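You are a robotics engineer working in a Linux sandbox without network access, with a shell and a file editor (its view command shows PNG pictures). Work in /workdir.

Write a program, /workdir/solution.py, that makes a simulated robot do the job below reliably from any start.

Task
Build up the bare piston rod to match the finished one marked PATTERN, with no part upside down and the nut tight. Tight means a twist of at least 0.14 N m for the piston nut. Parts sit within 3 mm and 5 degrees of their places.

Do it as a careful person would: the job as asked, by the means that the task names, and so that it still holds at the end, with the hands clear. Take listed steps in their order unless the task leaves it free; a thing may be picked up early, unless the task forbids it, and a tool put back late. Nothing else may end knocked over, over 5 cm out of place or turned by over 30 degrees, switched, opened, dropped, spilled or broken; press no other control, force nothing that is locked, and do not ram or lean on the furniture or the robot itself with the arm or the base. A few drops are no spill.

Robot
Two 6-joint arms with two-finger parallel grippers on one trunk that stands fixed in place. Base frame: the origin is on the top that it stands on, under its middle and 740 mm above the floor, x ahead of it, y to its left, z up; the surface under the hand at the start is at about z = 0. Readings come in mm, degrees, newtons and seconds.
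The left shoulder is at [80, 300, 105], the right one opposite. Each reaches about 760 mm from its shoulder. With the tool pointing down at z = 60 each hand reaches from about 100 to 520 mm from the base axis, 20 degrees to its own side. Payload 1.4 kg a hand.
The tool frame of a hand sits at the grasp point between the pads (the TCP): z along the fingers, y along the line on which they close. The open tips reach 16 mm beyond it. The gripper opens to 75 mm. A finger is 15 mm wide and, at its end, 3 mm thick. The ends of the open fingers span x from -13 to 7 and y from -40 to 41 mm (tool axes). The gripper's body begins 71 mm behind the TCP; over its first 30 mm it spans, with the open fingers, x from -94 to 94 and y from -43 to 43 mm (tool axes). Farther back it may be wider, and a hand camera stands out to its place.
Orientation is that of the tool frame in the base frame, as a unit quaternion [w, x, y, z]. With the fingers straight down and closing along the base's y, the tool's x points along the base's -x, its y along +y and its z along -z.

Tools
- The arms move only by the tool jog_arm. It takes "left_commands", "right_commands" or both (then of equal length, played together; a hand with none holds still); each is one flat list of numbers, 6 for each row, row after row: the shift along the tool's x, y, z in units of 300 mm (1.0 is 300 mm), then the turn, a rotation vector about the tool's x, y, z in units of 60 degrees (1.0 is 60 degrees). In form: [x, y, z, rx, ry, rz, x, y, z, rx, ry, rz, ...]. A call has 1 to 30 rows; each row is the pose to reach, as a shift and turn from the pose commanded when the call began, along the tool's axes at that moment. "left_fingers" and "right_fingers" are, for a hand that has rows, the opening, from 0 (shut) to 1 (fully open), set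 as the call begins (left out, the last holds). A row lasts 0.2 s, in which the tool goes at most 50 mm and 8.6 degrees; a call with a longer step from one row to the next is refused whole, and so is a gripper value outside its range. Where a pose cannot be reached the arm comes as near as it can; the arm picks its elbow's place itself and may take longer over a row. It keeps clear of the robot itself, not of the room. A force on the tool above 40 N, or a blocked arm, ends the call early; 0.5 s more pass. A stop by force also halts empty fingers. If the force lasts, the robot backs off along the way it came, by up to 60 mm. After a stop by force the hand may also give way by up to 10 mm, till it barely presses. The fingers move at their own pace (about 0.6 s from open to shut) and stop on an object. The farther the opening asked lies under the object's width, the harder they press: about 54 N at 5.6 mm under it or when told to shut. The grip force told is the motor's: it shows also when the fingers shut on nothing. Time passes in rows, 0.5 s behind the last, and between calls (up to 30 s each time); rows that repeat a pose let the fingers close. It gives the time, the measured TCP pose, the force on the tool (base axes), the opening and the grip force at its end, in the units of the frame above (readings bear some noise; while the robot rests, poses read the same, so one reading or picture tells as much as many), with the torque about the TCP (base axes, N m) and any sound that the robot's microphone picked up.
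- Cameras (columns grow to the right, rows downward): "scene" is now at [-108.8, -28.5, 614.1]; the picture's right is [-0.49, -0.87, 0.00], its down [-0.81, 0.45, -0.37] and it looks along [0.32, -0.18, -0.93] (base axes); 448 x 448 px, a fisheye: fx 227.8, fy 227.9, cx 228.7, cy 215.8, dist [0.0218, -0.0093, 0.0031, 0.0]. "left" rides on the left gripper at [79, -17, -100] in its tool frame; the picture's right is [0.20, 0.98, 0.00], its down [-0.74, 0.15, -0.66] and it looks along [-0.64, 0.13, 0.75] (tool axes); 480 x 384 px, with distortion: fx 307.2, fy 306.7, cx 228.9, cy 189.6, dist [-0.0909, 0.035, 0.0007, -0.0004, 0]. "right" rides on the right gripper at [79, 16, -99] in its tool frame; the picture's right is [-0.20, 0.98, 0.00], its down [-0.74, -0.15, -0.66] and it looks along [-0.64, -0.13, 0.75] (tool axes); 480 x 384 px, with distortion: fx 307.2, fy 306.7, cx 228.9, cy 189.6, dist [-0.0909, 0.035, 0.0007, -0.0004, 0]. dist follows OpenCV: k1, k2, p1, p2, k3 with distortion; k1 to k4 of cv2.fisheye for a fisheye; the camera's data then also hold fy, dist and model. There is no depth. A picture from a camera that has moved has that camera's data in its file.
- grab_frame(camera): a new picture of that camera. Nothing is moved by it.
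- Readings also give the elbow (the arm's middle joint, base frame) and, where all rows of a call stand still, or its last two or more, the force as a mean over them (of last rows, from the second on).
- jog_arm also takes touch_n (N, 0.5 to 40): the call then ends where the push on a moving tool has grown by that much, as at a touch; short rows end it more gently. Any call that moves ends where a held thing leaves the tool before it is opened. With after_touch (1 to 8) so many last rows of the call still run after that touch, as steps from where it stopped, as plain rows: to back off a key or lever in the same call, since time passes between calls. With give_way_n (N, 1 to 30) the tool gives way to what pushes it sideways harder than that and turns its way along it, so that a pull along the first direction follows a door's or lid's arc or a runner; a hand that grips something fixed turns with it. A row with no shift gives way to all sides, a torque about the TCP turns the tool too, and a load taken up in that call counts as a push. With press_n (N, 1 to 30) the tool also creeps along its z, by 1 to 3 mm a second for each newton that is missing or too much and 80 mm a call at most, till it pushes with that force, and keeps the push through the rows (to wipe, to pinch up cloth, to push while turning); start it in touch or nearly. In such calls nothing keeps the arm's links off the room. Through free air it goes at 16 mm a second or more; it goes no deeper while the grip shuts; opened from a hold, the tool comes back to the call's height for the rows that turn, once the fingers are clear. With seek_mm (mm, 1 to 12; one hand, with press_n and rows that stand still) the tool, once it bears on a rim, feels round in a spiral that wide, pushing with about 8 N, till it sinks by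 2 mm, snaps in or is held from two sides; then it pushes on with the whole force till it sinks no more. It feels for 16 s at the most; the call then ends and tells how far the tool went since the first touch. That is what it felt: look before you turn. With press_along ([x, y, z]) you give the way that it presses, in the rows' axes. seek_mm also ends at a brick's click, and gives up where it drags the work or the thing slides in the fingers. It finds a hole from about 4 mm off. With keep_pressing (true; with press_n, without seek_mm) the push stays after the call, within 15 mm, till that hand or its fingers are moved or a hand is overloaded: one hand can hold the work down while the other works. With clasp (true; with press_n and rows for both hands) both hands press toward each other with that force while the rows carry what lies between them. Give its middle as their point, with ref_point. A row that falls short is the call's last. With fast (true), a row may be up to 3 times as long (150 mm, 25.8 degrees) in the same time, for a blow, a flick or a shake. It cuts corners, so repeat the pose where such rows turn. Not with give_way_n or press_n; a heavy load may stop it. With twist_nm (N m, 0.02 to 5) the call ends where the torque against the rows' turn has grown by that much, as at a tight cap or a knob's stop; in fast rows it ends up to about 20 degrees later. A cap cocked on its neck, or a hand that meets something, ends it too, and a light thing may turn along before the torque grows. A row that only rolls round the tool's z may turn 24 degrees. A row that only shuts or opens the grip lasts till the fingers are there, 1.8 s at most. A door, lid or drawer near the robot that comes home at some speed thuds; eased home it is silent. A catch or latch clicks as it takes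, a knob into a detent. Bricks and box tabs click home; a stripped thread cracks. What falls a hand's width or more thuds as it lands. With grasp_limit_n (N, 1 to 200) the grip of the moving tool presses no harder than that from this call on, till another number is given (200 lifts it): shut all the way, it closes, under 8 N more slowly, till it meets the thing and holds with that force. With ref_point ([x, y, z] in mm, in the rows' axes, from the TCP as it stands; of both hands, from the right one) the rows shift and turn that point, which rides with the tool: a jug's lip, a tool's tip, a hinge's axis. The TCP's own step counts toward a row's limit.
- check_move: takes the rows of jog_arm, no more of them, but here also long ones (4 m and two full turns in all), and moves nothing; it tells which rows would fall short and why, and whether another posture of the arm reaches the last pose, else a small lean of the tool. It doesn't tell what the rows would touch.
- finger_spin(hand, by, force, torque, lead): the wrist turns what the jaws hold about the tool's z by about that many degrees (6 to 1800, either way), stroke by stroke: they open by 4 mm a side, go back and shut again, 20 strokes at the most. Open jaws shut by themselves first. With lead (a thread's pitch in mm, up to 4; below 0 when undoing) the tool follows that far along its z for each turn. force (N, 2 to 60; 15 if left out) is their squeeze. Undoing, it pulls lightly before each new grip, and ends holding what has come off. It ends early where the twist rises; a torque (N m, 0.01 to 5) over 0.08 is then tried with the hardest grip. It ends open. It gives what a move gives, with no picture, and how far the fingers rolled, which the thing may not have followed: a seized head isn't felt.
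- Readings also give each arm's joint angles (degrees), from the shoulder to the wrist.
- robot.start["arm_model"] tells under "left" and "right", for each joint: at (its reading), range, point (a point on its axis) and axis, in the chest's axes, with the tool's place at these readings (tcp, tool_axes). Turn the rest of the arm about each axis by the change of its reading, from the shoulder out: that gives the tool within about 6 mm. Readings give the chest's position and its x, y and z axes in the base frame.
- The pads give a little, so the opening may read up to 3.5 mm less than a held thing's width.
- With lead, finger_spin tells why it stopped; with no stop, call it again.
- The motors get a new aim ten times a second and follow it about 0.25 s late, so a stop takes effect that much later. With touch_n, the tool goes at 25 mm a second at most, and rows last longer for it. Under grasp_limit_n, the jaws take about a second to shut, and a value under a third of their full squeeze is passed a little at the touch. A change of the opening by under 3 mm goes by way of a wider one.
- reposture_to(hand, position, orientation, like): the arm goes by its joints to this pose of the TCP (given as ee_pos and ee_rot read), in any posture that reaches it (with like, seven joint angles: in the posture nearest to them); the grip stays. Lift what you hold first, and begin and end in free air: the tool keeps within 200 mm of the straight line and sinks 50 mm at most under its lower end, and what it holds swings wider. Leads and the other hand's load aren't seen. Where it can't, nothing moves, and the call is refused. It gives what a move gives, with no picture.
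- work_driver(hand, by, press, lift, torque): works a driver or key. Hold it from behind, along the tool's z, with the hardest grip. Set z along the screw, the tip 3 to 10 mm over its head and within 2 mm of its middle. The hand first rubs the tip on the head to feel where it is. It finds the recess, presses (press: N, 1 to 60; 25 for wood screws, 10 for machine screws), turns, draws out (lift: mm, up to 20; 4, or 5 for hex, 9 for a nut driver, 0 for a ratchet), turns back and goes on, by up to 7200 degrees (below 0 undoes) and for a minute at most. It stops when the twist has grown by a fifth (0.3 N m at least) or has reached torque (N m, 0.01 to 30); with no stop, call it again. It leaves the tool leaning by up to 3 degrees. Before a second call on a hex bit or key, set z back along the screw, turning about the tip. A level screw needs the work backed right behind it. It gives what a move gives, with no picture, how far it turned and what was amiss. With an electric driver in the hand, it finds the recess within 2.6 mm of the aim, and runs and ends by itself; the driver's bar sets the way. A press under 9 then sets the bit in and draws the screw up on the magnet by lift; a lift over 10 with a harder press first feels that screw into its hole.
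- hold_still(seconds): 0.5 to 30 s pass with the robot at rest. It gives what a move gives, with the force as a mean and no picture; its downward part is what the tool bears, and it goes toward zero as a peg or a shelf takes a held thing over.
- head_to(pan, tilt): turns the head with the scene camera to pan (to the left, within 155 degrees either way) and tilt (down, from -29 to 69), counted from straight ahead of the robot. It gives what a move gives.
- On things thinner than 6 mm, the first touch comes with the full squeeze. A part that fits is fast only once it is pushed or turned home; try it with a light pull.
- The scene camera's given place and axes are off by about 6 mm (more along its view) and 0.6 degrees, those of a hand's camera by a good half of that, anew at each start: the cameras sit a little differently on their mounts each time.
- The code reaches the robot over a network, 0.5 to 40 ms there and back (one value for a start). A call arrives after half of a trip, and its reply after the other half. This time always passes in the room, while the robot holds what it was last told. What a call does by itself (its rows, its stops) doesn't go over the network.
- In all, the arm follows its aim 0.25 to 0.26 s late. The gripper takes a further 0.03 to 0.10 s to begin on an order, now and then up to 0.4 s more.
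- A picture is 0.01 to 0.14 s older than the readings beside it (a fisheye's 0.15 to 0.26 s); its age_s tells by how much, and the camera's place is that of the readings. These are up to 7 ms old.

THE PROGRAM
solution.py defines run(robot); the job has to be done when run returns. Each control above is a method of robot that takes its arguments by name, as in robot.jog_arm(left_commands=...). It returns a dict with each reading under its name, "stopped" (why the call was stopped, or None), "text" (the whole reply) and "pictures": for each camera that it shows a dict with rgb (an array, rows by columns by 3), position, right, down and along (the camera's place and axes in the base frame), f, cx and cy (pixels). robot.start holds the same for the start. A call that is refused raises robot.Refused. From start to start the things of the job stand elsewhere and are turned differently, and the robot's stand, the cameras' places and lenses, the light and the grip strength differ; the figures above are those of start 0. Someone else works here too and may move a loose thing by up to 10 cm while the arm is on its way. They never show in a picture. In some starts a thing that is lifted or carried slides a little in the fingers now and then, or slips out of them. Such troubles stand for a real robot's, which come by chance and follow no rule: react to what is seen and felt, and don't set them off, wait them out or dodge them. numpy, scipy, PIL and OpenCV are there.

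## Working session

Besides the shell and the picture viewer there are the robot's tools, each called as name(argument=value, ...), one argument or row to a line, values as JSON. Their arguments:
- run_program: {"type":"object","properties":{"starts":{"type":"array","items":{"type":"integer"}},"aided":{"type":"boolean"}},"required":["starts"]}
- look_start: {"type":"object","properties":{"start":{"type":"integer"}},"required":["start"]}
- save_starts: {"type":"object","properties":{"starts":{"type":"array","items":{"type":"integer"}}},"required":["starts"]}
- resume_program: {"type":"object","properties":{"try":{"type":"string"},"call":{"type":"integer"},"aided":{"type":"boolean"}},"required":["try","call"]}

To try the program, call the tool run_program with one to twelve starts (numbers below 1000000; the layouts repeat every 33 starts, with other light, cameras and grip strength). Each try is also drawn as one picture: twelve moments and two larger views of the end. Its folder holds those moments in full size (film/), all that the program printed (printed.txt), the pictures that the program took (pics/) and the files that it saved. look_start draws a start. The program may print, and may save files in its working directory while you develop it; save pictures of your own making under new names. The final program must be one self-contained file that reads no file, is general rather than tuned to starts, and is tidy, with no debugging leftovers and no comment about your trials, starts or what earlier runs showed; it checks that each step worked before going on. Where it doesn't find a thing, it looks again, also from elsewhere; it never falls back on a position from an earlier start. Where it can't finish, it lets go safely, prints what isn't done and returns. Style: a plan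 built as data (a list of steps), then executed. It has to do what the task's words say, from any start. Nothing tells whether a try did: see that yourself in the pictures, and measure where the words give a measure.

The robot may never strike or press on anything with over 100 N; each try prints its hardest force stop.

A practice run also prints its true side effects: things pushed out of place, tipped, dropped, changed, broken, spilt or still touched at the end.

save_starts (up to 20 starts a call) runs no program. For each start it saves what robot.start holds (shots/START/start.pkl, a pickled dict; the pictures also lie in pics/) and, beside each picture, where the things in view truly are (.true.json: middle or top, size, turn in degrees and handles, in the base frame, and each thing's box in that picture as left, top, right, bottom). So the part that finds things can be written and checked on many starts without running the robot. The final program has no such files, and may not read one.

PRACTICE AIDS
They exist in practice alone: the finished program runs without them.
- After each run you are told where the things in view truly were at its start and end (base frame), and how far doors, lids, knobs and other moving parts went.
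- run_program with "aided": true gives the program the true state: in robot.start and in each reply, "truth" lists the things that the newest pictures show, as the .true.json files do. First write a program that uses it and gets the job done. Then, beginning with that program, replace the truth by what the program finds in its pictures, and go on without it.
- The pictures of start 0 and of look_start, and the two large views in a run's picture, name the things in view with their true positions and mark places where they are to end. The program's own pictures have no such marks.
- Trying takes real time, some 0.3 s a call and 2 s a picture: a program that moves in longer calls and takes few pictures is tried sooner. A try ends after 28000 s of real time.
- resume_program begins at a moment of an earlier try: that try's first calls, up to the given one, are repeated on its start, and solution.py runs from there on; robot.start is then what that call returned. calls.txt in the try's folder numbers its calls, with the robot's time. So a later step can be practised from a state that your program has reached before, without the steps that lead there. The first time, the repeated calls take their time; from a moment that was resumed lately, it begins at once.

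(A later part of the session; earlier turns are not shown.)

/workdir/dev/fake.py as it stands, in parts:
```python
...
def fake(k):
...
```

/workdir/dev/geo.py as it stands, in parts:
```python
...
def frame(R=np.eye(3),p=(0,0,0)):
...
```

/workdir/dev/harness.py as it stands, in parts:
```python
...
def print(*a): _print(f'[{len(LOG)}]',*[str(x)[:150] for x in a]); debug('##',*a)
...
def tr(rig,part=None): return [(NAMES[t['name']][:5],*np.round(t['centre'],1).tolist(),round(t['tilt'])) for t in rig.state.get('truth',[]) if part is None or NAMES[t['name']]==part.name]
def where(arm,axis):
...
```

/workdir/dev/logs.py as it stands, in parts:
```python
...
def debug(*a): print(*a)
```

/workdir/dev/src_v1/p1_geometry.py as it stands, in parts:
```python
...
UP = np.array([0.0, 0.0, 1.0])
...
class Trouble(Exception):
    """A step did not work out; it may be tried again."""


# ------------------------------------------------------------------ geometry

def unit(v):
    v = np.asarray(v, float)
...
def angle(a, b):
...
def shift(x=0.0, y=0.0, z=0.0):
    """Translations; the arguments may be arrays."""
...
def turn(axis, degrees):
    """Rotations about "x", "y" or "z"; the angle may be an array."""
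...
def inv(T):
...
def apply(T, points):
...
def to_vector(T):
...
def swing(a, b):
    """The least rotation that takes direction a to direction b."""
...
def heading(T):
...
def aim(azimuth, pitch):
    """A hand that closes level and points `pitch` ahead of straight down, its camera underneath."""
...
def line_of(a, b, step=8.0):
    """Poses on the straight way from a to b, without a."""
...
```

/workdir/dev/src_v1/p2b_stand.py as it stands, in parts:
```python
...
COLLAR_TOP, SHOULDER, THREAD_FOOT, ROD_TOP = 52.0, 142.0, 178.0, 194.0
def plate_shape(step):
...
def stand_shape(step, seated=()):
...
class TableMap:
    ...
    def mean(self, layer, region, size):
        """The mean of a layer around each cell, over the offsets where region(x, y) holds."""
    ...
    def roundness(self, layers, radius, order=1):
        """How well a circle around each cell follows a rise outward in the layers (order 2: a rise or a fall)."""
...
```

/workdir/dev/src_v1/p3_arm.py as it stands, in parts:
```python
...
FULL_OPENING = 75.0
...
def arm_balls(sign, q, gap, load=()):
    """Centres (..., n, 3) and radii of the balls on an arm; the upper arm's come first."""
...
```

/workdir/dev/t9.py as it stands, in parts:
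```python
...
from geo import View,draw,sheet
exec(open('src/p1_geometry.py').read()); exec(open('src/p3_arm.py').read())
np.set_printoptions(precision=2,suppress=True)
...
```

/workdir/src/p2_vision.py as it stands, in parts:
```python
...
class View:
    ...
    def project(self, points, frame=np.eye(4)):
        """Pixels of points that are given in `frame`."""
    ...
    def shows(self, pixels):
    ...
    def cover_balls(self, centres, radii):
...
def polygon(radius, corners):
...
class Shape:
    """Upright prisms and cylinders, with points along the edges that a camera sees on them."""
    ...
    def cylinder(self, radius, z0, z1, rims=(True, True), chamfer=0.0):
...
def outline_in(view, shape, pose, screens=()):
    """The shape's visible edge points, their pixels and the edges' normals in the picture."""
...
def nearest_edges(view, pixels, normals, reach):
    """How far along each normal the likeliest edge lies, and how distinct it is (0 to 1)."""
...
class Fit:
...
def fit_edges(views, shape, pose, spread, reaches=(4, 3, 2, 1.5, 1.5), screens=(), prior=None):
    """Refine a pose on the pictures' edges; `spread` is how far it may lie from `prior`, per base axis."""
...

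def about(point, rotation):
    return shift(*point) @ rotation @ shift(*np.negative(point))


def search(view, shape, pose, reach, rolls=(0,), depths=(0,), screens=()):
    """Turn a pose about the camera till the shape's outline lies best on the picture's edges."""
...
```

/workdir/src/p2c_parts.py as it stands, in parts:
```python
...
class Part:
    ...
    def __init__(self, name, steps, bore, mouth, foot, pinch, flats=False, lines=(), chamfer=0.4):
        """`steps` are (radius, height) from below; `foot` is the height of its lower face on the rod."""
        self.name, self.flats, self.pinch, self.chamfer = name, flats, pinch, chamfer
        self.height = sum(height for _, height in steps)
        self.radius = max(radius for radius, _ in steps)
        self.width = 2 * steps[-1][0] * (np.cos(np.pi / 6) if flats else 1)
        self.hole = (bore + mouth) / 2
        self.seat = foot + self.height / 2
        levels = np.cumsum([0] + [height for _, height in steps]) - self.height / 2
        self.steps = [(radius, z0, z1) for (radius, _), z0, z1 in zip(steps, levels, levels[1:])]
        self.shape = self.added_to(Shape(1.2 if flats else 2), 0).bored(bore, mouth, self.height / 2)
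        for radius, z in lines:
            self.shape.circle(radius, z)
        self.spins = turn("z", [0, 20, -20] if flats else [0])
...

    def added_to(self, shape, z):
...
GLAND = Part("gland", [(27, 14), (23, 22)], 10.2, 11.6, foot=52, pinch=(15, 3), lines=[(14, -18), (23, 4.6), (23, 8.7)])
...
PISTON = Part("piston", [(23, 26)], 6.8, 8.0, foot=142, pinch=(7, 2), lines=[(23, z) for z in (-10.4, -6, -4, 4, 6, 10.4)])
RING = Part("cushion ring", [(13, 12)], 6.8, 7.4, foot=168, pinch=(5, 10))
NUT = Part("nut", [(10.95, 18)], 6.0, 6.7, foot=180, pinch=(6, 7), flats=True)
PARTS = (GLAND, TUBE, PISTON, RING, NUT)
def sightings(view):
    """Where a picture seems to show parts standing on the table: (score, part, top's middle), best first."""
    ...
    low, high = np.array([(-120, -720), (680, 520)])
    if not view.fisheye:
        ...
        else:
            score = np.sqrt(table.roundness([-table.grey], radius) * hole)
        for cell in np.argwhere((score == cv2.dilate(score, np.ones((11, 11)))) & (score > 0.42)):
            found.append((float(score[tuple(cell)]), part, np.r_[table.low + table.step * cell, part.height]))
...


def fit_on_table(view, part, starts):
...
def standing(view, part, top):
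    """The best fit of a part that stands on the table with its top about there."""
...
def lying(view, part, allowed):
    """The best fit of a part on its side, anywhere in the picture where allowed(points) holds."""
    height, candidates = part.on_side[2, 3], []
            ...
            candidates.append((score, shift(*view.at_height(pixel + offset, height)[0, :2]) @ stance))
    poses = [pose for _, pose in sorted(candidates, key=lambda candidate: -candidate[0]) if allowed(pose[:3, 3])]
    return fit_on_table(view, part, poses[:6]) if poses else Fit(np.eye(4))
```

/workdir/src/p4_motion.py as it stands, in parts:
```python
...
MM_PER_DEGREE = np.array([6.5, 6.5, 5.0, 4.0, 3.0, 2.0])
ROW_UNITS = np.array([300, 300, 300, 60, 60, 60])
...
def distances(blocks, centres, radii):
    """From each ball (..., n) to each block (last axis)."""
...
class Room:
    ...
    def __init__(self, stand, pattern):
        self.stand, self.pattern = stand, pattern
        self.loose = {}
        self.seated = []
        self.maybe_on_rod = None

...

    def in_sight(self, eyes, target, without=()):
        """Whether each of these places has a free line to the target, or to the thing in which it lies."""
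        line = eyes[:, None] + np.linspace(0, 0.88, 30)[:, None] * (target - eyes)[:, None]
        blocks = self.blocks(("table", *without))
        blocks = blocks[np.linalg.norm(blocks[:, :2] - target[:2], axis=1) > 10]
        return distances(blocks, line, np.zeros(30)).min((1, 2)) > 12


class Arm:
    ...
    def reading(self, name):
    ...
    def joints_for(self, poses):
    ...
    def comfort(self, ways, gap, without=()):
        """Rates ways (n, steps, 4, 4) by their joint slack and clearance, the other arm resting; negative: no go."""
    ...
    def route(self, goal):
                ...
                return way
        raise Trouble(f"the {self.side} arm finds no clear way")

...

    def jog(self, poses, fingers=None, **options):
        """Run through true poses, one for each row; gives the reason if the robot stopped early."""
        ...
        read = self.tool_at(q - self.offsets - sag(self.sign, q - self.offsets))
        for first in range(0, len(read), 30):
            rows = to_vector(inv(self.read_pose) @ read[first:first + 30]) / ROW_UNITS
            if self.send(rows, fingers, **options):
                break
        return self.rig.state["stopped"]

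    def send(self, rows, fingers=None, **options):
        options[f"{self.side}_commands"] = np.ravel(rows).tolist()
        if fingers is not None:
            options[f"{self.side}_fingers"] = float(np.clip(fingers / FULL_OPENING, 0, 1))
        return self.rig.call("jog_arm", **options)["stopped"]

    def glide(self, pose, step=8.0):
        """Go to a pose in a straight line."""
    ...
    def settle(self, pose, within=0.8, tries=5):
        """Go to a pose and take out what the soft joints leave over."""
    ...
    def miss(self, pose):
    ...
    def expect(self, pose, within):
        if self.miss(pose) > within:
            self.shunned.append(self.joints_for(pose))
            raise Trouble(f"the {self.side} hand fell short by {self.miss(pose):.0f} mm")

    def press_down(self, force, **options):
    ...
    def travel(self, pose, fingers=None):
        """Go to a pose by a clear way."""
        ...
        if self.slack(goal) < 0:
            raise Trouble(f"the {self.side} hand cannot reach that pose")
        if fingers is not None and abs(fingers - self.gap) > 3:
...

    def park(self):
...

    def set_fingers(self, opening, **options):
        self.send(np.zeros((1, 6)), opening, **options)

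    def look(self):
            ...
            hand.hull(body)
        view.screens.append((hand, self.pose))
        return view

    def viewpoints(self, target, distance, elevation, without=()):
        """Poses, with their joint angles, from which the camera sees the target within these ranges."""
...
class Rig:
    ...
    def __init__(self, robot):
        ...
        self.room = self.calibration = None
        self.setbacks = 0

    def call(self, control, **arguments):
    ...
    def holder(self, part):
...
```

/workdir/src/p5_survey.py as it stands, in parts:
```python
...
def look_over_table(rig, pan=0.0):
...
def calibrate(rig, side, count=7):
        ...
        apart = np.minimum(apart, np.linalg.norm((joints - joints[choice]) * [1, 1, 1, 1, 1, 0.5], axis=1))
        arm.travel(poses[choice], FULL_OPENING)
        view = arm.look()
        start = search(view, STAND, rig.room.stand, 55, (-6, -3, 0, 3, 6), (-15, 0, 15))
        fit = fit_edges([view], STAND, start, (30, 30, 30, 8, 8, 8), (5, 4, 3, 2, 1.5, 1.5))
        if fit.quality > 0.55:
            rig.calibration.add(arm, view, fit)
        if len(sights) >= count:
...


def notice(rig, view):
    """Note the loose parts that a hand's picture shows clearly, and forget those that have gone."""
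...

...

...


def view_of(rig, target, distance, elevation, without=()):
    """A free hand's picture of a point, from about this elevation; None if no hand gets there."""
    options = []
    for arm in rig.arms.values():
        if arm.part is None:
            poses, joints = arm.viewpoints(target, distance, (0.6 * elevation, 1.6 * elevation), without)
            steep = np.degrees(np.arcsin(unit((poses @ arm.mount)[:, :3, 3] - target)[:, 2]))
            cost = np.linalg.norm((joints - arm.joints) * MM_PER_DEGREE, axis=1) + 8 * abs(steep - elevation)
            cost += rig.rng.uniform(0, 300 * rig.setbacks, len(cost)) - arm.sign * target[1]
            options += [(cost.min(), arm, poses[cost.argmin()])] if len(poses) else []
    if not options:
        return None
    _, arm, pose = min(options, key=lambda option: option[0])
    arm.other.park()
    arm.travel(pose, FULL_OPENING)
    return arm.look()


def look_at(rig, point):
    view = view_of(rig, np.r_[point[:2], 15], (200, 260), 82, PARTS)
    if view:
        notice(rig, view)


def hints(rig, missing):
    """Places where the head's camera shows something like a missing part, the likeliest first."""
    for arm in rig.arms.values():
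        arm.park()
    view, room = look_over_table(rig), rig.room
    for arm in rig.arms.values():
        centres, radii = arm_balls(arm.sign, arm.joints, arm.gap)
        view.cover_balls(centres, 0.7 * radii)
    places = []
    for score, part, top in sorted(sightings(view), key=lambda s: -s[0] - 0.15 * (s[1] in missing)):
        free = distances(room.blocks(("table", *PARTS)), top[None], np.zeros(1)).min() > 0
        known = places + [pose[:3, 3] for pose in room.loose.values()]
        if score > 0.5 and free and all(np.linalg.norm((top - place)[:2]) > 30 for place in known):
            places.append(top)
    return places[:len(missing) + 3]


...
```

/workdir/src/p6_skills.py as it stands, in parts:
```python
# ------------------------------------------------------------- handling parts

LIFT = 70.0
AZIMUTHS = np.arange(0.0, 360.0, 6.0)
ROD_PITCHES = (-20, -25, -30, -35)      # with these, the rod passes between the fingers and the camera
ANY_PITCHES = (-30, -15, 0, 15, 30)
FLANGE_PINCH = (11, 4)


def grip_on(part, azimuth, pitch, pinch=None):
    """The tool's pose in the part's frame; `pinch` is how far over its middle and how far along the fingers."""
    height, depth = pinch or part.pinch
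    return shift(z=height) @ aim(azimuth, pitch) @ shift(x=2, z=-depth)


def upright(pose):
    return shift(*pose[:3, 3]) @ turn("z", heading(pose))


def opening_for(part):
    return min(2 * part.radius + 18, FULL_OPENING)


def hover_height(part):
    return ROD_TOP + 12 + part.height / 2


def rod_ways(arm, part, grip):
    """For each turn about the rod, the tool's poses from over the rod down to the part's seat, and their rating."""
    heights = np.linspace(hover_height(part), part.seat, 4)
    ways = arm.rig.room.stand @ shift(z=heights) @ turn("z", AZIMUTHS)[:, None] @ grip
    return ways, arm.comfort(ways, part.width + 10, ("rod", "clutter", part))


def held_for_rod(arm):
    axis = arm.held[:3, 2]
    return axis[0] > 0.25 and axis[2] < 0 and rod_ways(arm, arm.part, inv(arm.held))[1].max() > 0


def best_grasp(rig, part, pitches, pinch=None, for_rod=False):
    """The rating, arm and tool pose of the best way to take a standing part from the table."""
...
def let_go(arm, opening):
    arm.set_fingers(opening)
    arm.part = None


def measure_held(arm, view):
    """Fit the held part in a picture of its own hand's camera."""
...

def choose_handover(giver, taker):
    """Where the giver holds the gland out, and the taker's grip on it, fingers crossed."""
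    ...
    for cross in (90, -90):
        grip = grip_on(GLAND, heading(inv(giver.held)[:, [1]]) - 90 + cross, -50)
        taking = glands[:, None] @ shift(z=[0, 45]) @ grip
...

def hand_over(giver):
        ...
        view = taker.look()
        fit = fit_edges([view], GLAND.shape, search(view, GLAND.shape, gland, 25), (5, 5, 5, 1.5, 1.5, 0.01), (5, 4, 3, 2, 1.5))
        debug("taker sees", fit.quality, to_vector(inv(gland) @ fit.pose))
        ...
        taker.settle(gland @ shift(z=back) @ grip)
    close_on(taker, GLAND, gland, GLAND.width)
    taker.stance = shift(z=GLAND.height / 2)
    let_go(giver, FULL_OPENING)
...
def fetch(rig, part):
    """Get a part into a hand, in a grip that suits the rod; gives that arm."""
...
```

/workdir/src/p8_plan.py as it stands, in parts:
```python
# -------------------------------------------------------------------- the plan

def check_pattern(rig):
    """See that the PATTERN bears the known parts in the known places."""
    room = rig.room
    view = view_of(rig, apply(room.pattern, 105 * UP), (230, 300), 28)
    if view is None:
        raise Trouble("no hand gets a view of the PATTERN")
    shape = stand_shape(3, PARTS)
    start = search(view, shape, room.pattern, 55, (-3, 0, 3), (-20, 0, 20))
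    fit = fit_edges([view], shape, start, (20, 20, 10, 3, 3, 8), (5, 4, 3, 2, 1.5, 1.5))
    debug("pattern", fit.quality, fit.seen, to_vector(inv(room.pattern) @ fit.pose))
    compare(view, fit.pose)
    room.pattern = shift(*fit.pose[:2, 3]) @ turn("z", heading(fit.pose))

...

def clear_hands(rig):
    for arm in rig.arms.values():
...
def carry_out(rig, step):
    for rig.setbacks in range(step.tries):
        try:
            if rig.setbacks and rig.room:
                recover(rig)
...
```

```bash
cd /workdir && python - <<'E'
def sub(path, old, new, count=1):
    s=open(path).read(); assert s.count(old)>=1,(path,old); open(path,'w').write(s.replace(old,new,count))
sub('src/p1_geometry.py','''    """A step did not work out; it may be tried again."""
''','''    """A step did not work out; it may be tried again."""


class NoWay(Trouble):
    """No clear way leads to a pose; nothing has moved."""
''')
p='src/p2_vision.py'
sub(p,'''def about(point, rotation):''','''def closure(view, shape, pose):
    """How well the weakest of the four sides of an outline lies on edges; they are counted from the shape's axis."""
    _, pixels, normals = outline_in(view, shape, pose)
    middle, ahead = view.project([[0, 0, 0], [0, 0, 1]], pose)
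    axis = unit(ahead - middle)
    axes = np.array([axis, [-axis[1], axis[0]]])
    places, facing = (pixels - middle) @ axes.T, np.abs(normals @ axes.T)
    offsets, weights = nearest_edges(view, pixels, normals, 1.5)
    good = weights * (np.abs(offsets) < 1) * view.shows(pixels)
    sides = [(facing[:, k] > 0.75) & (s * places[:, k] > 0.5 * np.max(s * places[:, k])) for k in (0, 1) for s in (1, -1)]
    return min(good[side].sum() / max(side.sum(), 3) for side in sides)


def about(point, rotation):''')
p='src/p2c_parts.py'
sub(p,'''            score = np.sqrt(table.roundness([-table.grey], radius) * hole)
''','''            score = np.sqrt(np.max([table.roundness([-table.grey], r) for r in {radius, part.width / 2}], 0) * hole)
''')
sub(p,'''    poses = [pose for _, pose in sorted(candidates, key=lambda candidate: -candidate[0]) if allowed(pose[:3, 3])]
    return fit_on_table(view, part, poses[:6]) if poses else Fit(np.eye(4))
''','''    poses = (pose for _, pose in sorted(candidates, key=lambda candidate: -candidate[0]) if allowed(pose[:3, 3]))
    fits = [fit_on_table(view, part, [pose]) for pose in itertools.islice(poses, 16)]
    return [fit for fit in fits if fit.seen > 0.8 and allowed(fit.pose[:3, 3])]
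''')
sub(p,'''"""The best fit of a part on its side, anywhere''','''"""The likeliest fits of a part on its side, anywhere''')

p='src/p4_motion.py'
sub(p,'''        self.loose = {}
''','''        self.loose, self.last_seen = {}, {}
''')
sub(p,'''    def in_sight(self, eyes, target, without=()):
        """Whether each of these places has a free line to the target, or to the thing in which it lies."""
        line = eyes[:, None] + np.linspace(0, 0.88, 30)[:, None] * (target - eyes)[:, None]
        blocks = self.blocks(("table", *without))
        blocks = blocks[np.linalg.norm(blocks[:, :2] - target[:2], axis=1) > 10]
        return distances(blocks, line, np.zeros(30)).min((1, 2)) > 12
''','''    def free_around(self, points, without=()):
        """The distance from points to the nearest thing on the table."""
        return distances(self.blocks(("table", *without)), np.reshape(points, (-1, 3)), np.zeros(1)).min(1)

    def in_sight(self, eyes, targets, without=()):
        """Whether the lines from eyes to targets are free, but for things that stand at the target."""
        eyes, targets = np.broadcast_arrays(np.atleast_2d(eyes), targets)
        blocks = self.blocks(("table", *without))
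        room = distances(blocks, np.linspace(eyes, 0.1 * eyes + 0.9 * targets, 30), np.zeros(1)).min(0)
        return np.all((room > 8) | (np.linalg.norm(blocks[:, :2] - targets[:, None, :2], axis=2) < 10), 1)

    def forget(self, part):
        self.last_seen[part] = self.loose.pop(part)[:3, 3]
''')
sub(p,'''raise Trouble(f"the {self.side} arm finds no clear way")''','''raise NoWay(f"the {self.side} arm finds no clear way")''')
sub(p,'''        for first in range(0, len(read), 30):
            rows = to_vector(inv(self.read_pose) @ read[first:first + 30]) / ROW_UNITS
            if self.send(rows, fingers, **options):
                break
        return self.rig.state["stopped"]
''','''        while len(read):
            read = np.concatenate([line_of(self.read_pose, read[0], 16), read[1:]])
            if self.send(to_vector(inv(self.read_pose) @ read[:30]) / ROW_UNITS, **options):
                break
            read = read[30:]
        return self.rig.state["stopped"]
''')
sub(p,'def jog(self, poses, fingers=None, **options):','def jog(self, poses, **options):')
sub(p,'''    def send(self, rows, fingers=None, **options):
        options[f"{self.side}_commands"] = np.ravel(rows).tolist()
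        if fingers is not None:
            options[f"{self.side}_fingers"] = float(np.clip(fingers / FULL_OPENING, 0, 1))
        return self.rig.call("jog_arm", **options)["stopped"]
''','''    def send(self, rows, **options):
        return self.rig.call("jog_arm", **{f"{self.side}_commands": np.ravel(rows).tolist()}, **options)["stopped"]
''')
sub(p,'''    def set_fingers(self, opening, **options):
        self.send(np.zeros((1, 6)), opening, **options)
''','''    def set_fingers(self, opening, squeeze=200):
        self.send(np.zeros((1, 6)), grasp_limit_n=squeeze, **{f"{self.side}_fingers": float(opening / FULL_OPENING)})
''')
sub(p,'''            self.shunned.append(self.joints_for(pose))
            raise Trouble(f"the {self.side} hand fell short by {self.miss(pose):.0f} mm")''','''            self.shunned = self.shunned[-2:] + [self.joints_for(pose)]
            raise Trouble(f"the {self.side} hand fell short by {self.miss(pose):.0f} mm")''')
sub(p,'''            raise Trouble(f"the {self.side} hand cannot reach that pose")''','''            raise NoWay(f"the {self.side} hand cannot reach that pose")''')
sub(p,'''        view.screens.append((hand, self.pose))
''','''        view.screens.append((hand, self.pose))
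        self.rig.eyes.append(view.pose[:3, 3])
''')
sub(p,'''        self.setbacks = 0
''','''        self.eyes = []
''')

p='src/p5_survey.py'
s=open(p).read()
s=s.replace('''        arm.travel(poses[choice], FULL_OPENING)
        view = arm.look()
''','''        try:
            arm.travel(poses[choice], FULL_OPENING)
        except NoWay:
            continue
        view = arm.look()
''')
a=s.index('def notice(')
s=s[:a]+'''def view_of(rig, target, distance, elevation, without=()):
    """A free hand's picture of a point, from about this elevation and from a new side; None if no hand gets there."""
    options = []
    for arm in rig.arms.values():
        if arm.part is None:
            poses, joints = arm.viewpoints(target, distance, (0.6 * elevation, 1.5 * elevation), without)
            eyes = (poses @ arm.mount)[:, :3, 3]
            steep = np.degrees(np.arcsin(unit(eyes - target)[:, 2]))
            costs = np.linalg.norm((joints - arm.joints) * MM_PER_DEGREE, axis=1) + 12 * abs(steep - elevation) - arm.sign * target[1]
            costs += sum(6 * (100 - np.linalg.norm(eyes - eye, axis=1)).clip(0) for eye in rig.eyes[-3:])
            options += [(costs[i], arm, poses[i]) for i in np.argsort(costs)[:2]]
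    for _, arm, pose in sorted(options, key=lambda option: option[0]):
        try:
            arm.other.park()
            arm.travel(pose, FULL_OPENING)
        except NoWay:
            continue
        return arm.look()
    return None


def well_seen(room, view, points, radius, without=()):
    """Whether things of this radius at these places on the table would show whole, near and from above."""
    points, eye = np.reshape(points, (-1, 3)), view.pose[:3, 3]
    around = points[:, None] + np.c_[polygon(radius, 8), np.zeros(8)]
    return ((np.linalg.norm(eye - points, axis=1) < 340) & (unit(eye - points)[:, 2] > 0.6)
            & view.shows(view.project(around)).all(1) & room.in_sight(eye, points, without))


def find_lying(room, view, part):
    def allowed(point):
        return room.free_around(point, (part,))[0] > part.height / 2 and well_seen(room, view, point, 0.7 * part.radius, (part,))[0]

    rated = [(closure(view, part.shape, fit.pose) * fit.quality, fit.pose) for fit in lying(view, part, allowed)]
    merit, pose = max(rated, key=lambda rating: rating[0], default=(0, None))
    debug("lying", part.name, merit, pose is not None and pose[:3, 3])
    return pose if merit > 0.3 else None


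def notice(rig, view, wanted=()):
    """Note the loose parts that a hand's picture shows, and forget those that have gone; wanted ones may lie on their side."""
    room, rated, found = rig.room, [], {}
    for score, part, top in sightings(view):
        if score > 0.6 and part not in room.seated and well_seen(room, view, top, 1, PARTS)[0]:
            fit = standing(view, part, top)
            rated.append((score * fit.quality * (fit.seen > 0.8), part, fit.pose))
    for merit, part, pose in sorted(rated, key=lambda rating: -rating[0]):
        if merit > 0.36 and part not in found and all(np.linalg.norm((pose - other)[:2, 3]) > 20 for other in found.values()):
            found[part] = pose
    room.loose.update(found)
    for part in [part for part in PARTS if part not in found]:
        due = part in room.loose and well_seen(room, view, room.loose[part][:3, 3], part.radius + 8, (part,))[0]
        pose = find_lying(room, view, part) if due or part in wanted else None
        if pose is not None:
            found[part] = room.loose[part] = pose
        elif due:
            room.forget(part)
    return found


def hints(rig, missing):
    """Places where the head's camera shows something like a missing part, the likeliest first."""
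    for arm in rig.arms.values():
        arm.park()
    view, room = look_over_table(rig), rig.room
    for arm in rig.arms.values():
        centres, radii = arm_balls(arm.sign, arm.joints, arm.gap)
        view.cover_balls(centres, 0.7 * radii)
    places = []
    for score, part, top in sorted(sightings(view), key=lambda s: -s[0] - 0.15 * (s[1] in missing)):
        known = places + [pose[:3, 3] for pose in room.loose.values()]
        if score > 0.5 and room.free_around(top, PARTS)[0] > 0 and all(np.linalg.norm((top - place)[:2]) > 30 for place in known):
            places.append(top)
    return places[:len(missing) + 2]


def find_parts(rig, wanted=PARTS):
    """Look where the head's camera hints, then all over the table in widening circles, till these parts are found."""
    room = rig.room

    def missing():
        return [part for part in wanted if part not in room.loose]

    if not missing():
        return
    unseen = np.array(list(itertools.product(range(-80, 601, 40), range(-640, 641, 40), [15.0])))
    unseen = unseen[(room.free_around(unseen) > 10) & (np.hypot(unseen[:, 0] - 60, np.abs(unseen[:, 1]) - 200) < 520)]
    places = hints(rig, missing())
    while missing() and len(unseen):
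        if places:
            place = places.pop(0)
        else:
            nearest = np.linalg.norm(unseen - room.last_seen.get(missing()[0], room.stand[:3, 3]), axis=1).argmin()
            apart = np.linalg.norm(unseen - unseen[nearest], axis=1)
            place, unseen = unseen[apart < 100].mean(0), unseen[apart > 45]
        view = view_of(rig, np.r_[place[:2], 15], (200, 260), 82, PARTS)
        if view:
            notice(rig, view, [part for part in missing() if part in room.last_seen or not places])
            unseen = unseen[~well_seen(room, view, unseen, 35)]
        places = [place for place in places if room.free_around(place)[0] > 0]
    if missing():
        raise Trouble("not found: " + ", ".join(part.name for part in missing()))


'''
open(p,'w').write(s)

p='src/p6_skills.py'
s=open(p).read()
a=s.index('def choose_handover(')
s='''# ------------------------------------------------------------- handling parts

LIFT = 70.0
AZIMUTHS = np.arange(0.0, 360.0, 6.0)
PAD_CORNERS = np.array([(-13, 0, 16, 1), (7, 0, 16, 1)], float).T


def grip_on(azimuth, pitch, pinch):
    """The tool's pose in a part's frame; `pinch` is how far over its middle and how far along the fingers."""
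    return shift(z=pinch[0]) @ aim(azimuth, pitch) @ shift(x=2, z=-pinch[1])


def opening_for(part):
    return min(2 * part.radius + 18, FULL_OPENING)


def on_end(pose):
    return abs(pose[2, 2]) > 0.7


def tip_height(poses):
    return (poses @ PAD_CORNERS)[..., 2, :].min(-1)


def hover_height(part):
    return ROD_TOP + 12 + part.height / 2


def rod_ways(arm, part, grip):
    """For each turn about the rod, the tool's poses beside its end, over it and down to the seat; and their rating."""
    aside = shift(*unit(-grip[:3, 2] * [1, 1, 0]) * (1.5 * part.radius + 14)) @ shift(z=hover_height(part))
    places = np.array([aside, *shift(z=np.linspace(hover_height(part), part.seat, 4))])
    ways = arm.rig.room.stand @ turn("z", AZIMUTHS)[:, None] @ places @ grip
    return ways, arm.comfort(ways, part.width + 10, ("rod", "clutter", part))


def held_for_rod(arm):
    """Whether the rod would pass between the fingers and the camera, with the part right way up, and is in reach so."""
    axis = arm.held[:3, 2]
    return 0.25 < axis[0] < 0.94 and axis[2] < 0 and rod_ways(arm, arm.part, inv(arm.held))[1].max() > 0


def grasps(part, pose, pitch, pinch):
    """Tool poses that take a part from the table at this pitch to its axis, jaws level and tips clear of the table."""
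    if on_end(pose):
        azimuths = AZIMUTHS[::10] if part.flats else AZIMUTHS
        goals = shift(*pose[:3, 3]) @ grip_on(heading(pose) + azimuths, pitch, pinch)
    else:
        ends = [pose] if part is GLAND else [pose, pose @ turn("x", 180)]
        around = [end @ grip_on(np.arange(0, 360, 2), pitch, pinch) for end in ends]
        goals = np.array([poses[poses[:, 2, 2].argmin()] for poses in around])
    return shift(z=(1.5 - tip_height(goals)).clip(0)) @ goals


@dataclass
class Grasp:
    rating: float
    arm: Arm
    goal: np.ndarray
    pitch: float
    pinch: tuple


def best_grasp(rig, part, pitches, pinch, for_rod=False):
    options = []
    for arm, pitch in itertools.product(rig.arms.values(), pitches):
        goals = grasps(part, rig.room.loose[part], pitch, pinch)
        rating = arm.comfort(shift(z=[0, 30, LIFT]) @ goals[:, None], opening_for(part), ("table", part))
        here = rating.max()
        later = rod_ways(arm, part, grip_on(0, pitch, pinch))[1].max() if for_rod else here
        options.append(Grasp(min(here, later) + 0.05 * (here + later), arm, goals[rating.argmax()], pitch, pinch))
    return max(options, key=lambda grasp: grasp.rating)


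def choose_grasp(rig, part):
    """A grasp that leads on to the rod if there is one, else any."""
    pose = rig.room.loose[part]
    if pose[2, 2] < -0.7:
        return best_grasp(rig, part, (-15, 0, 15, 30), (11, 4))
    direct, other = ((-20, -25, -30, -35), (-30, -15, 0, 15, 30)) if on_end(pose) else ((-50, -57, -64), (-75, -90, -105))
    grasp = best_grasp(rig, part, direct, part.pinch, for_rod=True)
    return grasp if grasp.rating > 2.5 else best_grasp(rig, part, other, part.pinch)


def close_on(arm, part, pose):
    """Shut the fingers on a part that lies at this pose."""
    held = inv(arm.pose) @ pose
    if held[2, 2] > 0 and part is not GLAND:
        held = held @ turn("x", 180)
    width = 2 * part.radius if held[2, 2] > 0.5 else part.width
    arm.set_fingers(0)
    if not width - 5 < arm.gap < width + 3.5:
        raise Trouble(f"the fingers missed the {part.name}")
    axis = held[:3, 2]
    arm.part, arm.held = part, shift(y=-held[1, 3]) @ about(held[:3, 3], swing(axis, axis * [1, 0, 1])) @ held


def let_go(arm, opening):
    arm.set_fingers(opening)
    arm.part = None


def measure_held(arm, view):
    """Fit the held part in a picture of its own hand's camera; it may have slid in the fingers."""
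    part, pose = arm.part, arm.pose @ arm.held
    if arm.gap < part.width - 5:
        raise Trouble(f"the {part.name} has left the fingers")
    starts = [*(pose @ part.spins), search(view, part.shape, pose, 25, depths=(-6, 0, 6))]
    fits = [fit_edges([view], part.shape, start, (3, 3, 3, 2.5, 2.5, 2.5 + 8 * part.flats), (6, 4, 3, 2, 1.5, 1.5)) for start in starts]
    fit = max(fits, key=lambda fit: fit.quality - 0.05 * abs((inv(arm.pose) @ fit.pose)[1, 3]))
    held = inv(arm.pose) @ fit.pose
    debug("in hand", part.name, fit.quality, held[:3, 3] - arm.held[:3, 3], round(angle(held[:3, 2], arm.held[:3, 2]), 1), arm.gap)
    if fit.quality > 0.35 and abs(held[1, 3]) < 3.5:
        arm.held = held


def pick_up(rig, part):
    """Take a part from the table. It may be moved meanwhile, so it is looked at three times on the way down."""
    room, grasp = rig.room, choose_grasp(rig, part)
    arm, opening, gone = grasp.arm, opening_for(part), Trouble(f"the {part.name} is not where it was")
    debug("pick", part.name, arm.side, grasp.rating, grasp.pitch, room.loose[part][:3, 3], room.loose[part][:3, 2])

    def goal_at(pose):
        goals = grasps(part, pose, grasp.pitch, grasp.pinch)
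        misses = np.linalg.norm(to_vector(inv(grasp.goal) @ goals), axis=1)
        if misses.min() > 28 or abs(pose[2, 2] - planned[2, 2]) > 0.5:
            raise gone
        return goals[misses.argmin()]

    def seen_again(pose):
        fit = fit_edges([arm.look()], part.shape, pose, (3, 3, 2, 0.5, 0.5, 5), (6, 4, 3, 2, 1.5))
        debug("   seen again", fit.quality, (fit.pose - pose)[:3, 3], arm.reading("force"))
        if fit.quality < 0.3 or np.linalg.norm((fit.pose - pose)[:2, 3]) > 5:
            raise gone
        return fit.pose

    planned = room.loose[part]
    if grasp.rating <= 0:
        room.forget(part)
        raise Trouble(f"no hand gets at the {part.name}")
    arm.other.park()
    arm.travel(shift(z=LIFT) @ grasp.goal, FULL_OPENING)
    pose = notice(rig, arm.look(), [part]).get(part)
    if pose is None:
        room.forget(part) if part in room.loose else None
        raise gone
    goal = goal_at(pose)
    if arm.comfort((shift(z=[0, 30]) @ goal)[None], opening, ("table", part))[0] < -1.4:
        raise Trouble(f"something is in the way of taking the {part.name}")
    arm.settle(shift(z=2 * pose[2, 3] + 10 - tip_height(goal)) @ goal, 2)
    arm.set_fingers(opening)
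    pose = seen_again(pose)
    arm.settle(goal_at(pose))
    pose = seen_again(pose)
    room.forget(part)
    close_on(arm, part, pose)
    arm.stance = shift(*-pose[:2, 3]) @ arm.pose @ arm.held
    arm.glide(shift(z=LIFT) @ goal, 6)
    measure_held(arm, arm.look())


def set_down(arm):
    """Put the held part on a free place of the table, if possible one from where it can be taken for the rod."""
    rig, part, n = arm.rig, arm.part, 600
    places = shift(rig.rng.uniform(150, 430, n), rig.rng.uniform(-330, 330, n)) @ turn("z", rig.rng.uniform(0, 360, n)) @ arm.stance
    rating = arm.comfort(shift(z=[0, 30, LIFT]) @ (places @ inv(arm.held))[:, None], opening_for(part), ("table",))
    rating = np.minimum(rating, rig.room.free_around(places[:, :3, 3]) - part.radius - 35)
    options = []
    for place in places[np.argsort(-rating)[:min(8, np.sum(rating > 0))]]:
        rig.room.loose[part] = place
        grasp = choose_grasp(rig, part)
        options.append((grasp.rating + 100 * grasp.for_rod, place))
        del rig.room.loose[part]
    if not options:
        raise Trouble(f"there is no free place for the {part.name}")
    place = max(options, key=lambda option: option[0])[1]
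    debug("set down", part.name, place[:3, 3], [round(o[0], 1) for o in options])
    arm.other.park()
    arm.travel(shift(z=LIFT) @ place @ inv(arm.held))
    measure_held(arm, arm.look())
    arm.settle(shift(z=14) @ place @ inv(arm.held), 1.5)
    arm.jog(line_of(arm.pose, shift(z=-2) @ place @ inv(arm.held), 2), touch_n=6)
    let_go(arm, opening_for(part))
    arm.glide(shift(z=LIFT) @ arm.pose)
    rig.room.loose[part] = place


'''.replace('''    pinch: tuple

''','''    pinch: tuple
    for_rod: bool

''').replace("goals[rating.argmax()], pitch, pinch))","goals[rating.argmax()], pitch, pinch, for_rod))")+s[a:]
s=s.replace("grip = grip_on(GLAND, heading(inv(giver.held)[:, [1]]) - 90 + cross, -50)","grip = grip_on(heading(inv(giver.held)[:, [1]]) - 90 + cross, -50, (12, 3))")
s=s.replace("close_on(taker, GLAND, gland, GLAND.width)","close_on(taker, GLAND, gland)").replace("taker.stance = shift(z=GLAND.height / 2)","taker.stance = GLAND.on_end[0]")
s=s.replace("(5, 5, 5, 1.5, 1.5, 0.01)","(5, 5, 5, 1.5, 1.5, 1.5)")
open(p,'w').write(s)
E
cat > src/p7_rod.py <<'E'
# ------------------------------------------------------------- work on the rod

THREAD_PITCH = 1.5
NUT_RESTS = 199.0       # height of the nut's middle before its thread takes
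NUT_OPENING = 31.0
LIGHT_GRIP = 12.0       # N; lets a part on the rod align itself instead of wedging
TIGHT = 0.4             # N m as read; well over the 0.14 asked, since the joints' friction shows in it


def sight_rod(room, view, screens=(), reach=16):
    """The stand's pose as this picture shows it: the rod's end and the plate are found first, each by itself."""
    whole, guess = stand_shape(3, room.seated), room.stand
    head = Shape(1).cylinder(5.6, THREAD_FOOT, ROD_TOP, (False, True), chamfer=0.5)
    for part in (PISTON, RING):
        if part in room.seated:
            part.added_to(head, part.seat)
    top = apply(search(view, head, guess, reach, screens=screens), ROD_TOP * UP)
    foot = search(view, plate_shape(3), guess, reach, screens=[*screens, (whole, guess @ shift(z=12))])[:3, 3]
    start = shift(*top) @ swing(guess[:3, 2], top - foot) @ shift(*-guess[:3, 3]) @ guess @ shift(z=-ROD_TOP)
    fit = fit_edges([view], whole, start, (4, 4, 2, 1, 1, 1), (4, 3, 2, 1.5, 1.5), screens, prior=guess)
    debug("rod", fit.quality, to_vector(inv(guess @ shift(z=ROD_TOP)) @ fit.pose @ shift(z=ROD_TOP)))
    if fit.quality < 0.3:
        raise Trouble("the rod's end does not show well")
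    return fit.pose


def side_view(rig, guess, parts, doubt=1):
    """A picture of a stand that bears these parts, and the stand's pose in it; `doubt` widens the search."""
    view = view_of(rig, apply(guess, 115 * UP), (200 + 10 * doubt, 240 + 20 * doubt), 34)
    if view is None:
        raise Trouble("no hand gets a view of the rod")
    shape = stand_shape(3, parts)
    start = search(view, shape, guess, 19 * doubt, (-2.5, 0, 2.5), (0, -20, 20)[:doubt])
    fit = fit_edges([view], shape, start, doubt * np.array([6, 6, 4, 1.2, 1.2, 2.5]), (5, 4, 3, 2, 1.5, 1.5))
    debug("side view", fit.quality, fit.seen, to_vector(inv(guess) @ fit.pose))
    if fit.quality < 0.35:
        raise Trouble("the rod does not show well from the side")
    return view, fit.pose


def fit_on_rod(view, stand, part, heights, others):
    """The best fit of a part at about one of these heights on a rod that also bears the others; in the stand's frame."""
    screens = [(stand_shape(9, others), stand)]
    fit = max((fit_edges([view], part.shape, stand @ shift(z=height) @ spin, (0.8, 0.8, 2, 0.8, 0.8, 15), (3, 2, 1.5, 1.5), screens)
               for height in heights for spin in part.spins), key=lambda fit: fit.quality)
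    return Fit(inv(stand) @ fit.pose, fit.quality)


def compare(view, stand):
    """Check that a stand bears all parts, each at its seat."""
    for part in PARTS:
        fit = fit_on_rod(view, stand, part, [part.seat], [other for other in PARTS if other is not part])
        debug("compare", part.name, fit.quality, fit.pose[2, 3] - part.seat)
        if fit.quality < 0.35 or abs(fit.pose[2, 3] - part.seat) > 3:
            raise Trouble(f"the {part.name} is not seen in its place")


def inspect(rig, part, expected):
    """A part's pose in the stand's frame, or None. At other heights than the expected ones, three views must agree."""
    others, sights = [other for other in rig.room.seated if other is not part], []
    for _ in range(3):
        sights.append(side_view(rig, rig.room.stand, others))
        fit = fit_on_rod(*sights[-1], part, expected, others)
        debug("on rod", part.name, fit.quality, fit.pose[:3, 3] - part.seat * UP)
        if fit.quality > 0.42:
            return fit.pose
    fit = max((min((fit_on_rod(*sight, part, [height], others) for sight in sights), key=lambda fit: fit.quality)
               for height in np.arange(part.seat, hover_height(part) - 9, 3)), key=lambda fit: fit.quality)
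    debug("along rod", part.name, fit.quality, fit.pose[:3, 3] - part.seat * UP)
    return fit.pose if fit.quality > 0.35 else None


def come_over_rod(arm, part, grip):
    """Sight the rod from beside its end and move over it; gives its pose and the hand's turn about it."""
    arm.other.park()
    ways, rating = rod_ways(arm, part, grip)
    arm.travel(ways[rating.argmax(), 0])
    view = arm.look()
    if arm.part:
        measure_held(arm, view)
        grip = inv(arm.held)
    stand = sight_rod(arm.rig.room, view, [(part.shape, arm.pose @ arm.held)] if arm.part else [])
    spin = turn("z", AZIMUTHS[rating.argmax()])
    arm.settle(stand @ spin @ shift(z=hover_height(part)) @ grip, 2)
    return stand, spin


def line_up(arm):
    """Hold the part right over the rod's end; gives the rod's frame, turned as the part is."""
    part = arm.part
    stand, spin = come_over_rod(arm, part, inv(arm.held))
    arm.settle(stand @ spin @ shift(z=hover_height(part) - 7) @ inv(arm.held), 1.2)
    view = arm.look()
    measure_held(arm, view)
    fit = fit_edges([view], stand_shape(3, arm.rig.room.seated), stand, (2, 2, 1, 0.5, 0.5, 0.5), (5, 4, 3, 2, 1.5),
                    [(part.shape, arm.pose @ arm.held)])
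    debug("again", fit.quality, to_vector(inv(stand @ shift(z=ROD_TOP)) @ fit.pose @ shift(z=ROD_TOP)))
    axis = (fit.pose if fit.quality > 0.3 else stand) @ spin
    arm.settle(axis @ shift(z=hover_height(part) - 9) @ inv(arm.held), 0.6)
    return axis


def take_again(rig, part, height):
    """Grip a part that has stuck on the rod at this height; gives the arm and the rod's frame."""
    grip = grip_on(0, -40, part.pinch)
    arm = max(rig.arms.values(), key=lambda arm: rod_ways(arm, part, grip)[1].max())
    arm.set_fingers(opening_for(part))
    axis = np.matmul(*come_over_rod(arm, part, grip))
    arm.settle(axis @ shift(z=height) @ grip, 1.5)
    close_on(arm, part, axis @ shift(z=height))
    arm.stance = part.on_end[0]
    return arm, axis


def lower(arm, axis, goal):
    """Slide the held part down the rod till its middle is at `goal`, and let go of it."""
    def height():
        return (inv(axis) @ arm.pose @ arm.held)[2, 3]

    def at(z):
        return axis @ shift(z=z) @ inv(arm.held)

    def push_to(z, force):
        stopped = arm.jog(line_of(arm.pose, at(z), 3), touch_n=force)
        debug("   push", z - goal, height() - goal, where(arm, axis), arm.reading("force"), (stopped or "")[27:60])
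        return stopped

    part = arm.part
    ledge = part.ledge + part.height / 2
    if part.ledge == SHOULDER:
        for z in np.arange(ledge + 3, height() - 4, 11)[::-1]:
            if push_to(z, 12):
                break
    past = ledge - min(5, 0.6 * (ledge - goal))
    for attempt in range(6):
        if height() < past:
            break
        if attempt % 2:
            arm.press_down(8, seek_mm=4)
            debug("   seek", height() - goal, where(arm, axis), arm.reading("force"), (arm.rig.state["stopped"] or "")[27:60])
        else:
            push_to(max(ledge - 10, goal - 3), 9)
    if height() > past:
        raise Trouble(f"the {part.name} does not go onto the rod")
    if height() > goal + 2:
        arm.set_fingers(0, LIGHT_GRIP)
        arm.glide(at(height()))
    for _ in range(3):
        if height() < goal + 4:
            break
        if push_to(goal - 1, 12) and height() > goal + 4:
            arm.press_down(10)
            debug("   press", height() - goal, where(arm, axis), arm.reading("force"))
        measure_held(arm, arm.look())
    let_go(arm, part.width + 12)
    arm.glide(at(hover_height(part)))


def mount(rig, part):
    """Put a part on the rod, from wherever it is now, and see that it sits there."""
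    room, goal = rig.room, NUT_RESTS if part is NUT else part.seat
    if room.maybe_on_rod is not part or rig.holder(part):
        arm = fetch(rig, part)
        axis = line_up(arm)
        room.maybe_on_rod, room.last_seen[part] = part, axis[:3, 3]
        lower(arm, axis, goal)
    pose = inspect(rig, part, [goal])
    if pose is None:
        room.maybe_on_rod = None
        raise Trouble(f"the {part.name} is not on the rod")
    if pose[2, 3] > goal + 2.5:
        lower(*take_again(rig, part, pose[2, 3]), goal)
        raise Trouble(f"the {part.name} had stuck on the rod")
    room.seated.append(part)
    room.maybe_on_rod = None


def choose_stroke(rig, nut):
    """The arm, and its poses about the nut's middle over one clockwise stroke that starts on the flats."""
    options = []
    for arm, pitch, sweep in itertools.product(rig.arms.values(), (30, 35, 40, 45, 50), (120, 60)):
        ways = grip_on(heading(nut) + np.arange(0, 360, 60)[:, None] - np.arange(0, sweep + 1, 7.5), pitch, (6, 6))
        tested = np.concatenate([ways[:, :1] @ shift(z=-45), ways[:, ::2]], 1)
        rating = arm.comfort(rig.room.stand @ shift(z=NUT.seat + 6) @ tested, NUT_OPENING, ("rod", "clutter"))
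        options.append((min(rating.max(), sweep / 20) + rating.max() / 100 + pitch / 1000, arm, ways[rating.argmax()]))
    rating, arm, way = max(options, key=lambda option: option[0])
    debug("strokes", arm.side, rating, len(way), round(angle(way[0][:3, 2], -UP)))
    if rating < 0.5:
        raise Trouble("no hand has room to turn the nut")
    return arm, way


def twist(arm, way):
    """Turn the gripped nut through one stroke, in small steps once it resists; gives whether it has come tight."""
    gap, readings = arm.gap, [0.0]
    if arm.jog(way[1:], twist_nm=0.25):
        done = int(np.argmin([arm.miss(pose) for pose in way]))
        debug("   stop", done, arm.rig.state["stopped"][27:70])
        for _ in range(2 * (len(way) - 1 - done)):
            arm.send([to_vector(inv(way[0]) @ way[1]) / 2 / ROW_UNITS])
            readings.append(arm.reading("torque")[2])
            debug("   twist", readings[-1], arm.gap - gap)
            if min(readings[-2:]) > TIGHT or arm.gap > gap + 0.7:
                return True
    debug("stroke", arm.reading("torque")[2], arm.gap, round(arm.miss(way[-1]), 1), tr(arm.rig, NUT))
    return False


def tighten(rig):
    """Screw the nut down, stroke by stroke, till its twist has grown."""
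    room, heights = rig.room, np.arange(NUT.seat, NUT_RESTS + 1, 2.5)
    nut = inspect(rig, NUT, heights) if NUT in room.seated else None
    if nut is None:
        room.seated = list(PARTS[:-1])
        mount(rig, NUT)
        raise Trouble("the nut had come off the rod")
    arm, stroke = choose_stroke(rig, nut)
    sweep = 7.5 * (len(stroke) - 1)
    heights = (nut[2, 3] - np.arange(0, 10, sweep / 360) * THREAD_PITCH).clip(NUT.seat + 3)
    arm.other.park()
    arm.travel(room.stand @ shift(z=heights[0]) @ stroke[0] @ shift(z=-45), NUT_OPENING)
    stand = sight_rod(room, arm.look())
    arm.settle(stand @ shift(z=heights[0]) @ stroke[0] @ shift(z=-20), 1.5)
    for height in heights:
        way = stand @ shift(z=height) @ stroke
        arm.settle(way[0], 1.2)
        arm.set_fingers(0)
        if not NUT.width - 4 < arm.gap < NUT.width + 3:
            raise Trouble("the fingers missed the nut")
        tight = twist(arm, shift(z=-1.5) @ way)
        arm.set_fingers(NUT_OPENING)
        if tight:
            arm.glide(arm.pose @ shift(z=-45))
            nut = inspect(rig, NUT, [NUT.seat])
            if nut is None or nut[2, 3] > NUT.seat + 3:
                raise Trouble("the nut resists before it is down")
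            return
        arm.jog(way[::-1][1:])
    raise Trouble("the nut does not come tight")


E
python - <<'E'
def sub(path, old, new, count=1):
    s=open(path).read(); assert s.count(old)>=1,(path,old); open(path,'w').write(s.replace(old,new,count))
sub('src/p2c_parts.py','''        self.seat = foot + self.height / 2
''','''        self.seat = foot + self.height / 2
        self.ledge = SHOULDER if bore > 10 else THREAD_FOOT if bore > 6.5 else ROD_TOP
''')
p='src/p8_plan.py'; s=open(p).read()
s='''# -------------------------------------------------------------------- the plan

def read_pattern(rig):
    """See that the PATTERN bears the parts as they are listed, and where it stands."""
    view, pattern = side_view(rig, rig.room.pattern, PARTS, doubt=3)
    compare(view, pattern)
    rig.room.pattern = shift(*pattern[:2, 3]) @ turn("z", heading(pattern))


def check_rod(rig):
    compare(*side_view(rig, rig.room.stand, PARTS))


'''+s[s.index('def clear_hands'):]
s=s.replace('check_pattern','read_pattern').replace("for rig.setbacks in range(step.tries):","for attempt in range(step.tries):").replace("if rig.setbacks and rig.room:","if attempt and rig.room:")
s=s.replace('''            arm.part = None
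        if arm.part is None and arm.reading("grasp_force") > 5:
            arm.set_fingers(min(arm.gap + 14, FULL_OPENING))
''','''            rig.room.last_seen[arm.part], arm.part = arm.pose[:3, 3], None
        if arm.reading("grasp_force") > 5:
            arm.set_fingers(0 if arm.part else min(arm.gap + 14, FULL_OPENING))
''')
open(p,'w').write(s)
E
cat > dev/t42.py <<'E'
exec(open('/workdir/dev/logs.py').read())
for k in range(33):
    rig=fake(k); out=[]
    g=[[round(rod_ways(a,GLAND,grip_on(0,p,(12,3)))[1].max(),1) for p in(-44,-50,-56)] for a in rig.arms.values()]
    ly=[round(max(rod_ways(a,p,grip_on(0,pt,p.pinch))[1].max() for a in rig.arms.values())) for p in(GLAND,NUT) for pt in(-50,-64)]
    for p in rig.room.loose:
        c=choose_grasp(rig,p); out.append(f'{c.rating:.0f}{"" if c.for_rod or p is GLAND else "!"}')
    print(k,np.array(g).tolist(),ly,*out)
E
python dev/t42.py
```

```text
0 [[7.1, 7.1, 7.0], [7.3, 9.4, 9.9]] [9, 8, 14, 17]
1 [[5.5, 8.6, 10.8], [8.8, 9.6, 8.7]] [10, 12, 15, 15] 19 8 7 9 9
2 [[7.9, 9.5, 9.7], [9.4, 9.6, 10.0]] [10, 12, 15, 16] 19 9 4 7 11
3 [[5.8, 9.0, 11.3], [8.9, 8.6, 10.4]] [9, 12, 15, 16] 19 9 8 9
4 [[7.5, 11.2, 12.4], [7.1, 9.2, 11.4]] [10, 12, 15, 17] 19 8 7 9 3
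5 [[9.3, 10.5, 9.8], [1.8, 2.9, 2.5]] [11, 6, 12, 15] 19 8 11
6 [[6.5, 8.7, 8.7], [9.2, 9.5, 10.3]] [10, 13, 15, 17]
7 [[9.0, 11.5, 11.0], [4.7, 6.3, 7.4]] [11, 8, 13, 17] 19 10 9 11 19!
8 [[8.0, 9.0, 10.4], [9.5, 9.3, 9.2]] [9, 11, 14, 16] 19 10 5 11 11
9 [[5.8, 8.1, 10.3], [7.7, 11.1, 12.3]] [11, 11, 15, 16] 19 7 5 9 9
10 [[9.0, 9.3, 7.9], [7.7, 7.3, 7.3]] [9, 8, 14, 17] 19 9 8 11 10
11 [[5.0, 5.1, 9.5], [6.8, 9.2, 10.9]] [8, 12, 15, 16] 19 10 5 11 11
12 [[9.0, 10.8, 10.0], [0.2, -0.8, 7.2]] [11, 10, 14, 16] 19 9 9 11
13 [[1.9, 2.1, 8.4], [7.5, 9.9, 11.8]] [9, 11, 15, 16] 19 10 8 11 4
14 [[7.7, 7.3, 7.3], [9.0, 9.3, 8.7]] [9, 8, 14, 17] 19 8 8 11
15 [[1.3, 6.6, 4.4], [6.8, 8.9, 10.0]] [8, 11, 14, 13] 19 10 9 4 12
16 [[7.8, 7.4, 6.6], [1.6, 3.1, 3.9]] [7, 8, 13, 17]
17 [[6.6, 9.6, 11.9], [9.0, 9.1, 11.8]] [9, 12, 14, 17]
18 [[-0.0, -1.2, -1.7], [-3.0, -2.9, -3.3]] [-1, 6, 7, 7] 19 19! 19! 19!
19 [[-4.1, 0.6, 2.3], [-1.5, -0.5, -0.3]] [1, 1, 10, 11] 19 19! 19! 4
20 [[9.6, 9.9, 9.3], [7.5, 9.6, 8.6]] [10, 6, 12, 16] 19 9 9 10 10
21 [[5.7, 8.0, 6.8], [2.5, 3.8, 3.9]] [7, 3, 12, 12] 19 7 6 19!
22 [[6.3, 9.3, 11.6], [9.2, 8.9, 11.1]] [9, 12, 15, 16]
23 [[7.5, 8.0, 7.5], [6.2, 9.7, 12.3]] [9, 11, 15, 15] 19 8 8 9 9
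24 [[8.0, 9.7, 11.5], [6.2, 8.4, 9.7]] [9, 11, 15, 14] 19 8 9 10 9
25 [[7.0, 6.8, 7.8], [5.2, 6.6, 8.2]] [7, 9, 15, 17] 19 10 9 10 12
26 [[6.2, 8.9, 11.1], [8.4, 9.9, 9.2]] [10, 13, 15, 16] 19 8 7 9 10
27 [[-3.2, -0.9, 4.7], [3.3, 4.9, 6.0]] [4, 6, 13, 14] 19 4 5 9 3
28 [[9.9, 11.4, 11.5], [4.1, 7.6, 5.7]] [11, 9, 13, 16] 19 10 10 11 12
29 [[9.1, 11.3, 12.4], [8.3, 11.3, 10.6]] [11, 10, 15, 14] 19 11 8 10 11
30 [[9.2, 10.8, 10.5], [7.6, 8.2, 7.7]] [11, 7, 13, 16] 19 10 6 11 10
31 [[9.4, 10.6, 9.1], [8.3, 9.8, 9.6]] [11, 7, 12, 15] 19 9 10 18! 9
32 [[4.1, 4.1, 1.2], [-13.3, -15.2, -18.0]] [4, 4, 5, 13] 19 19! 19! 19! 19!
```

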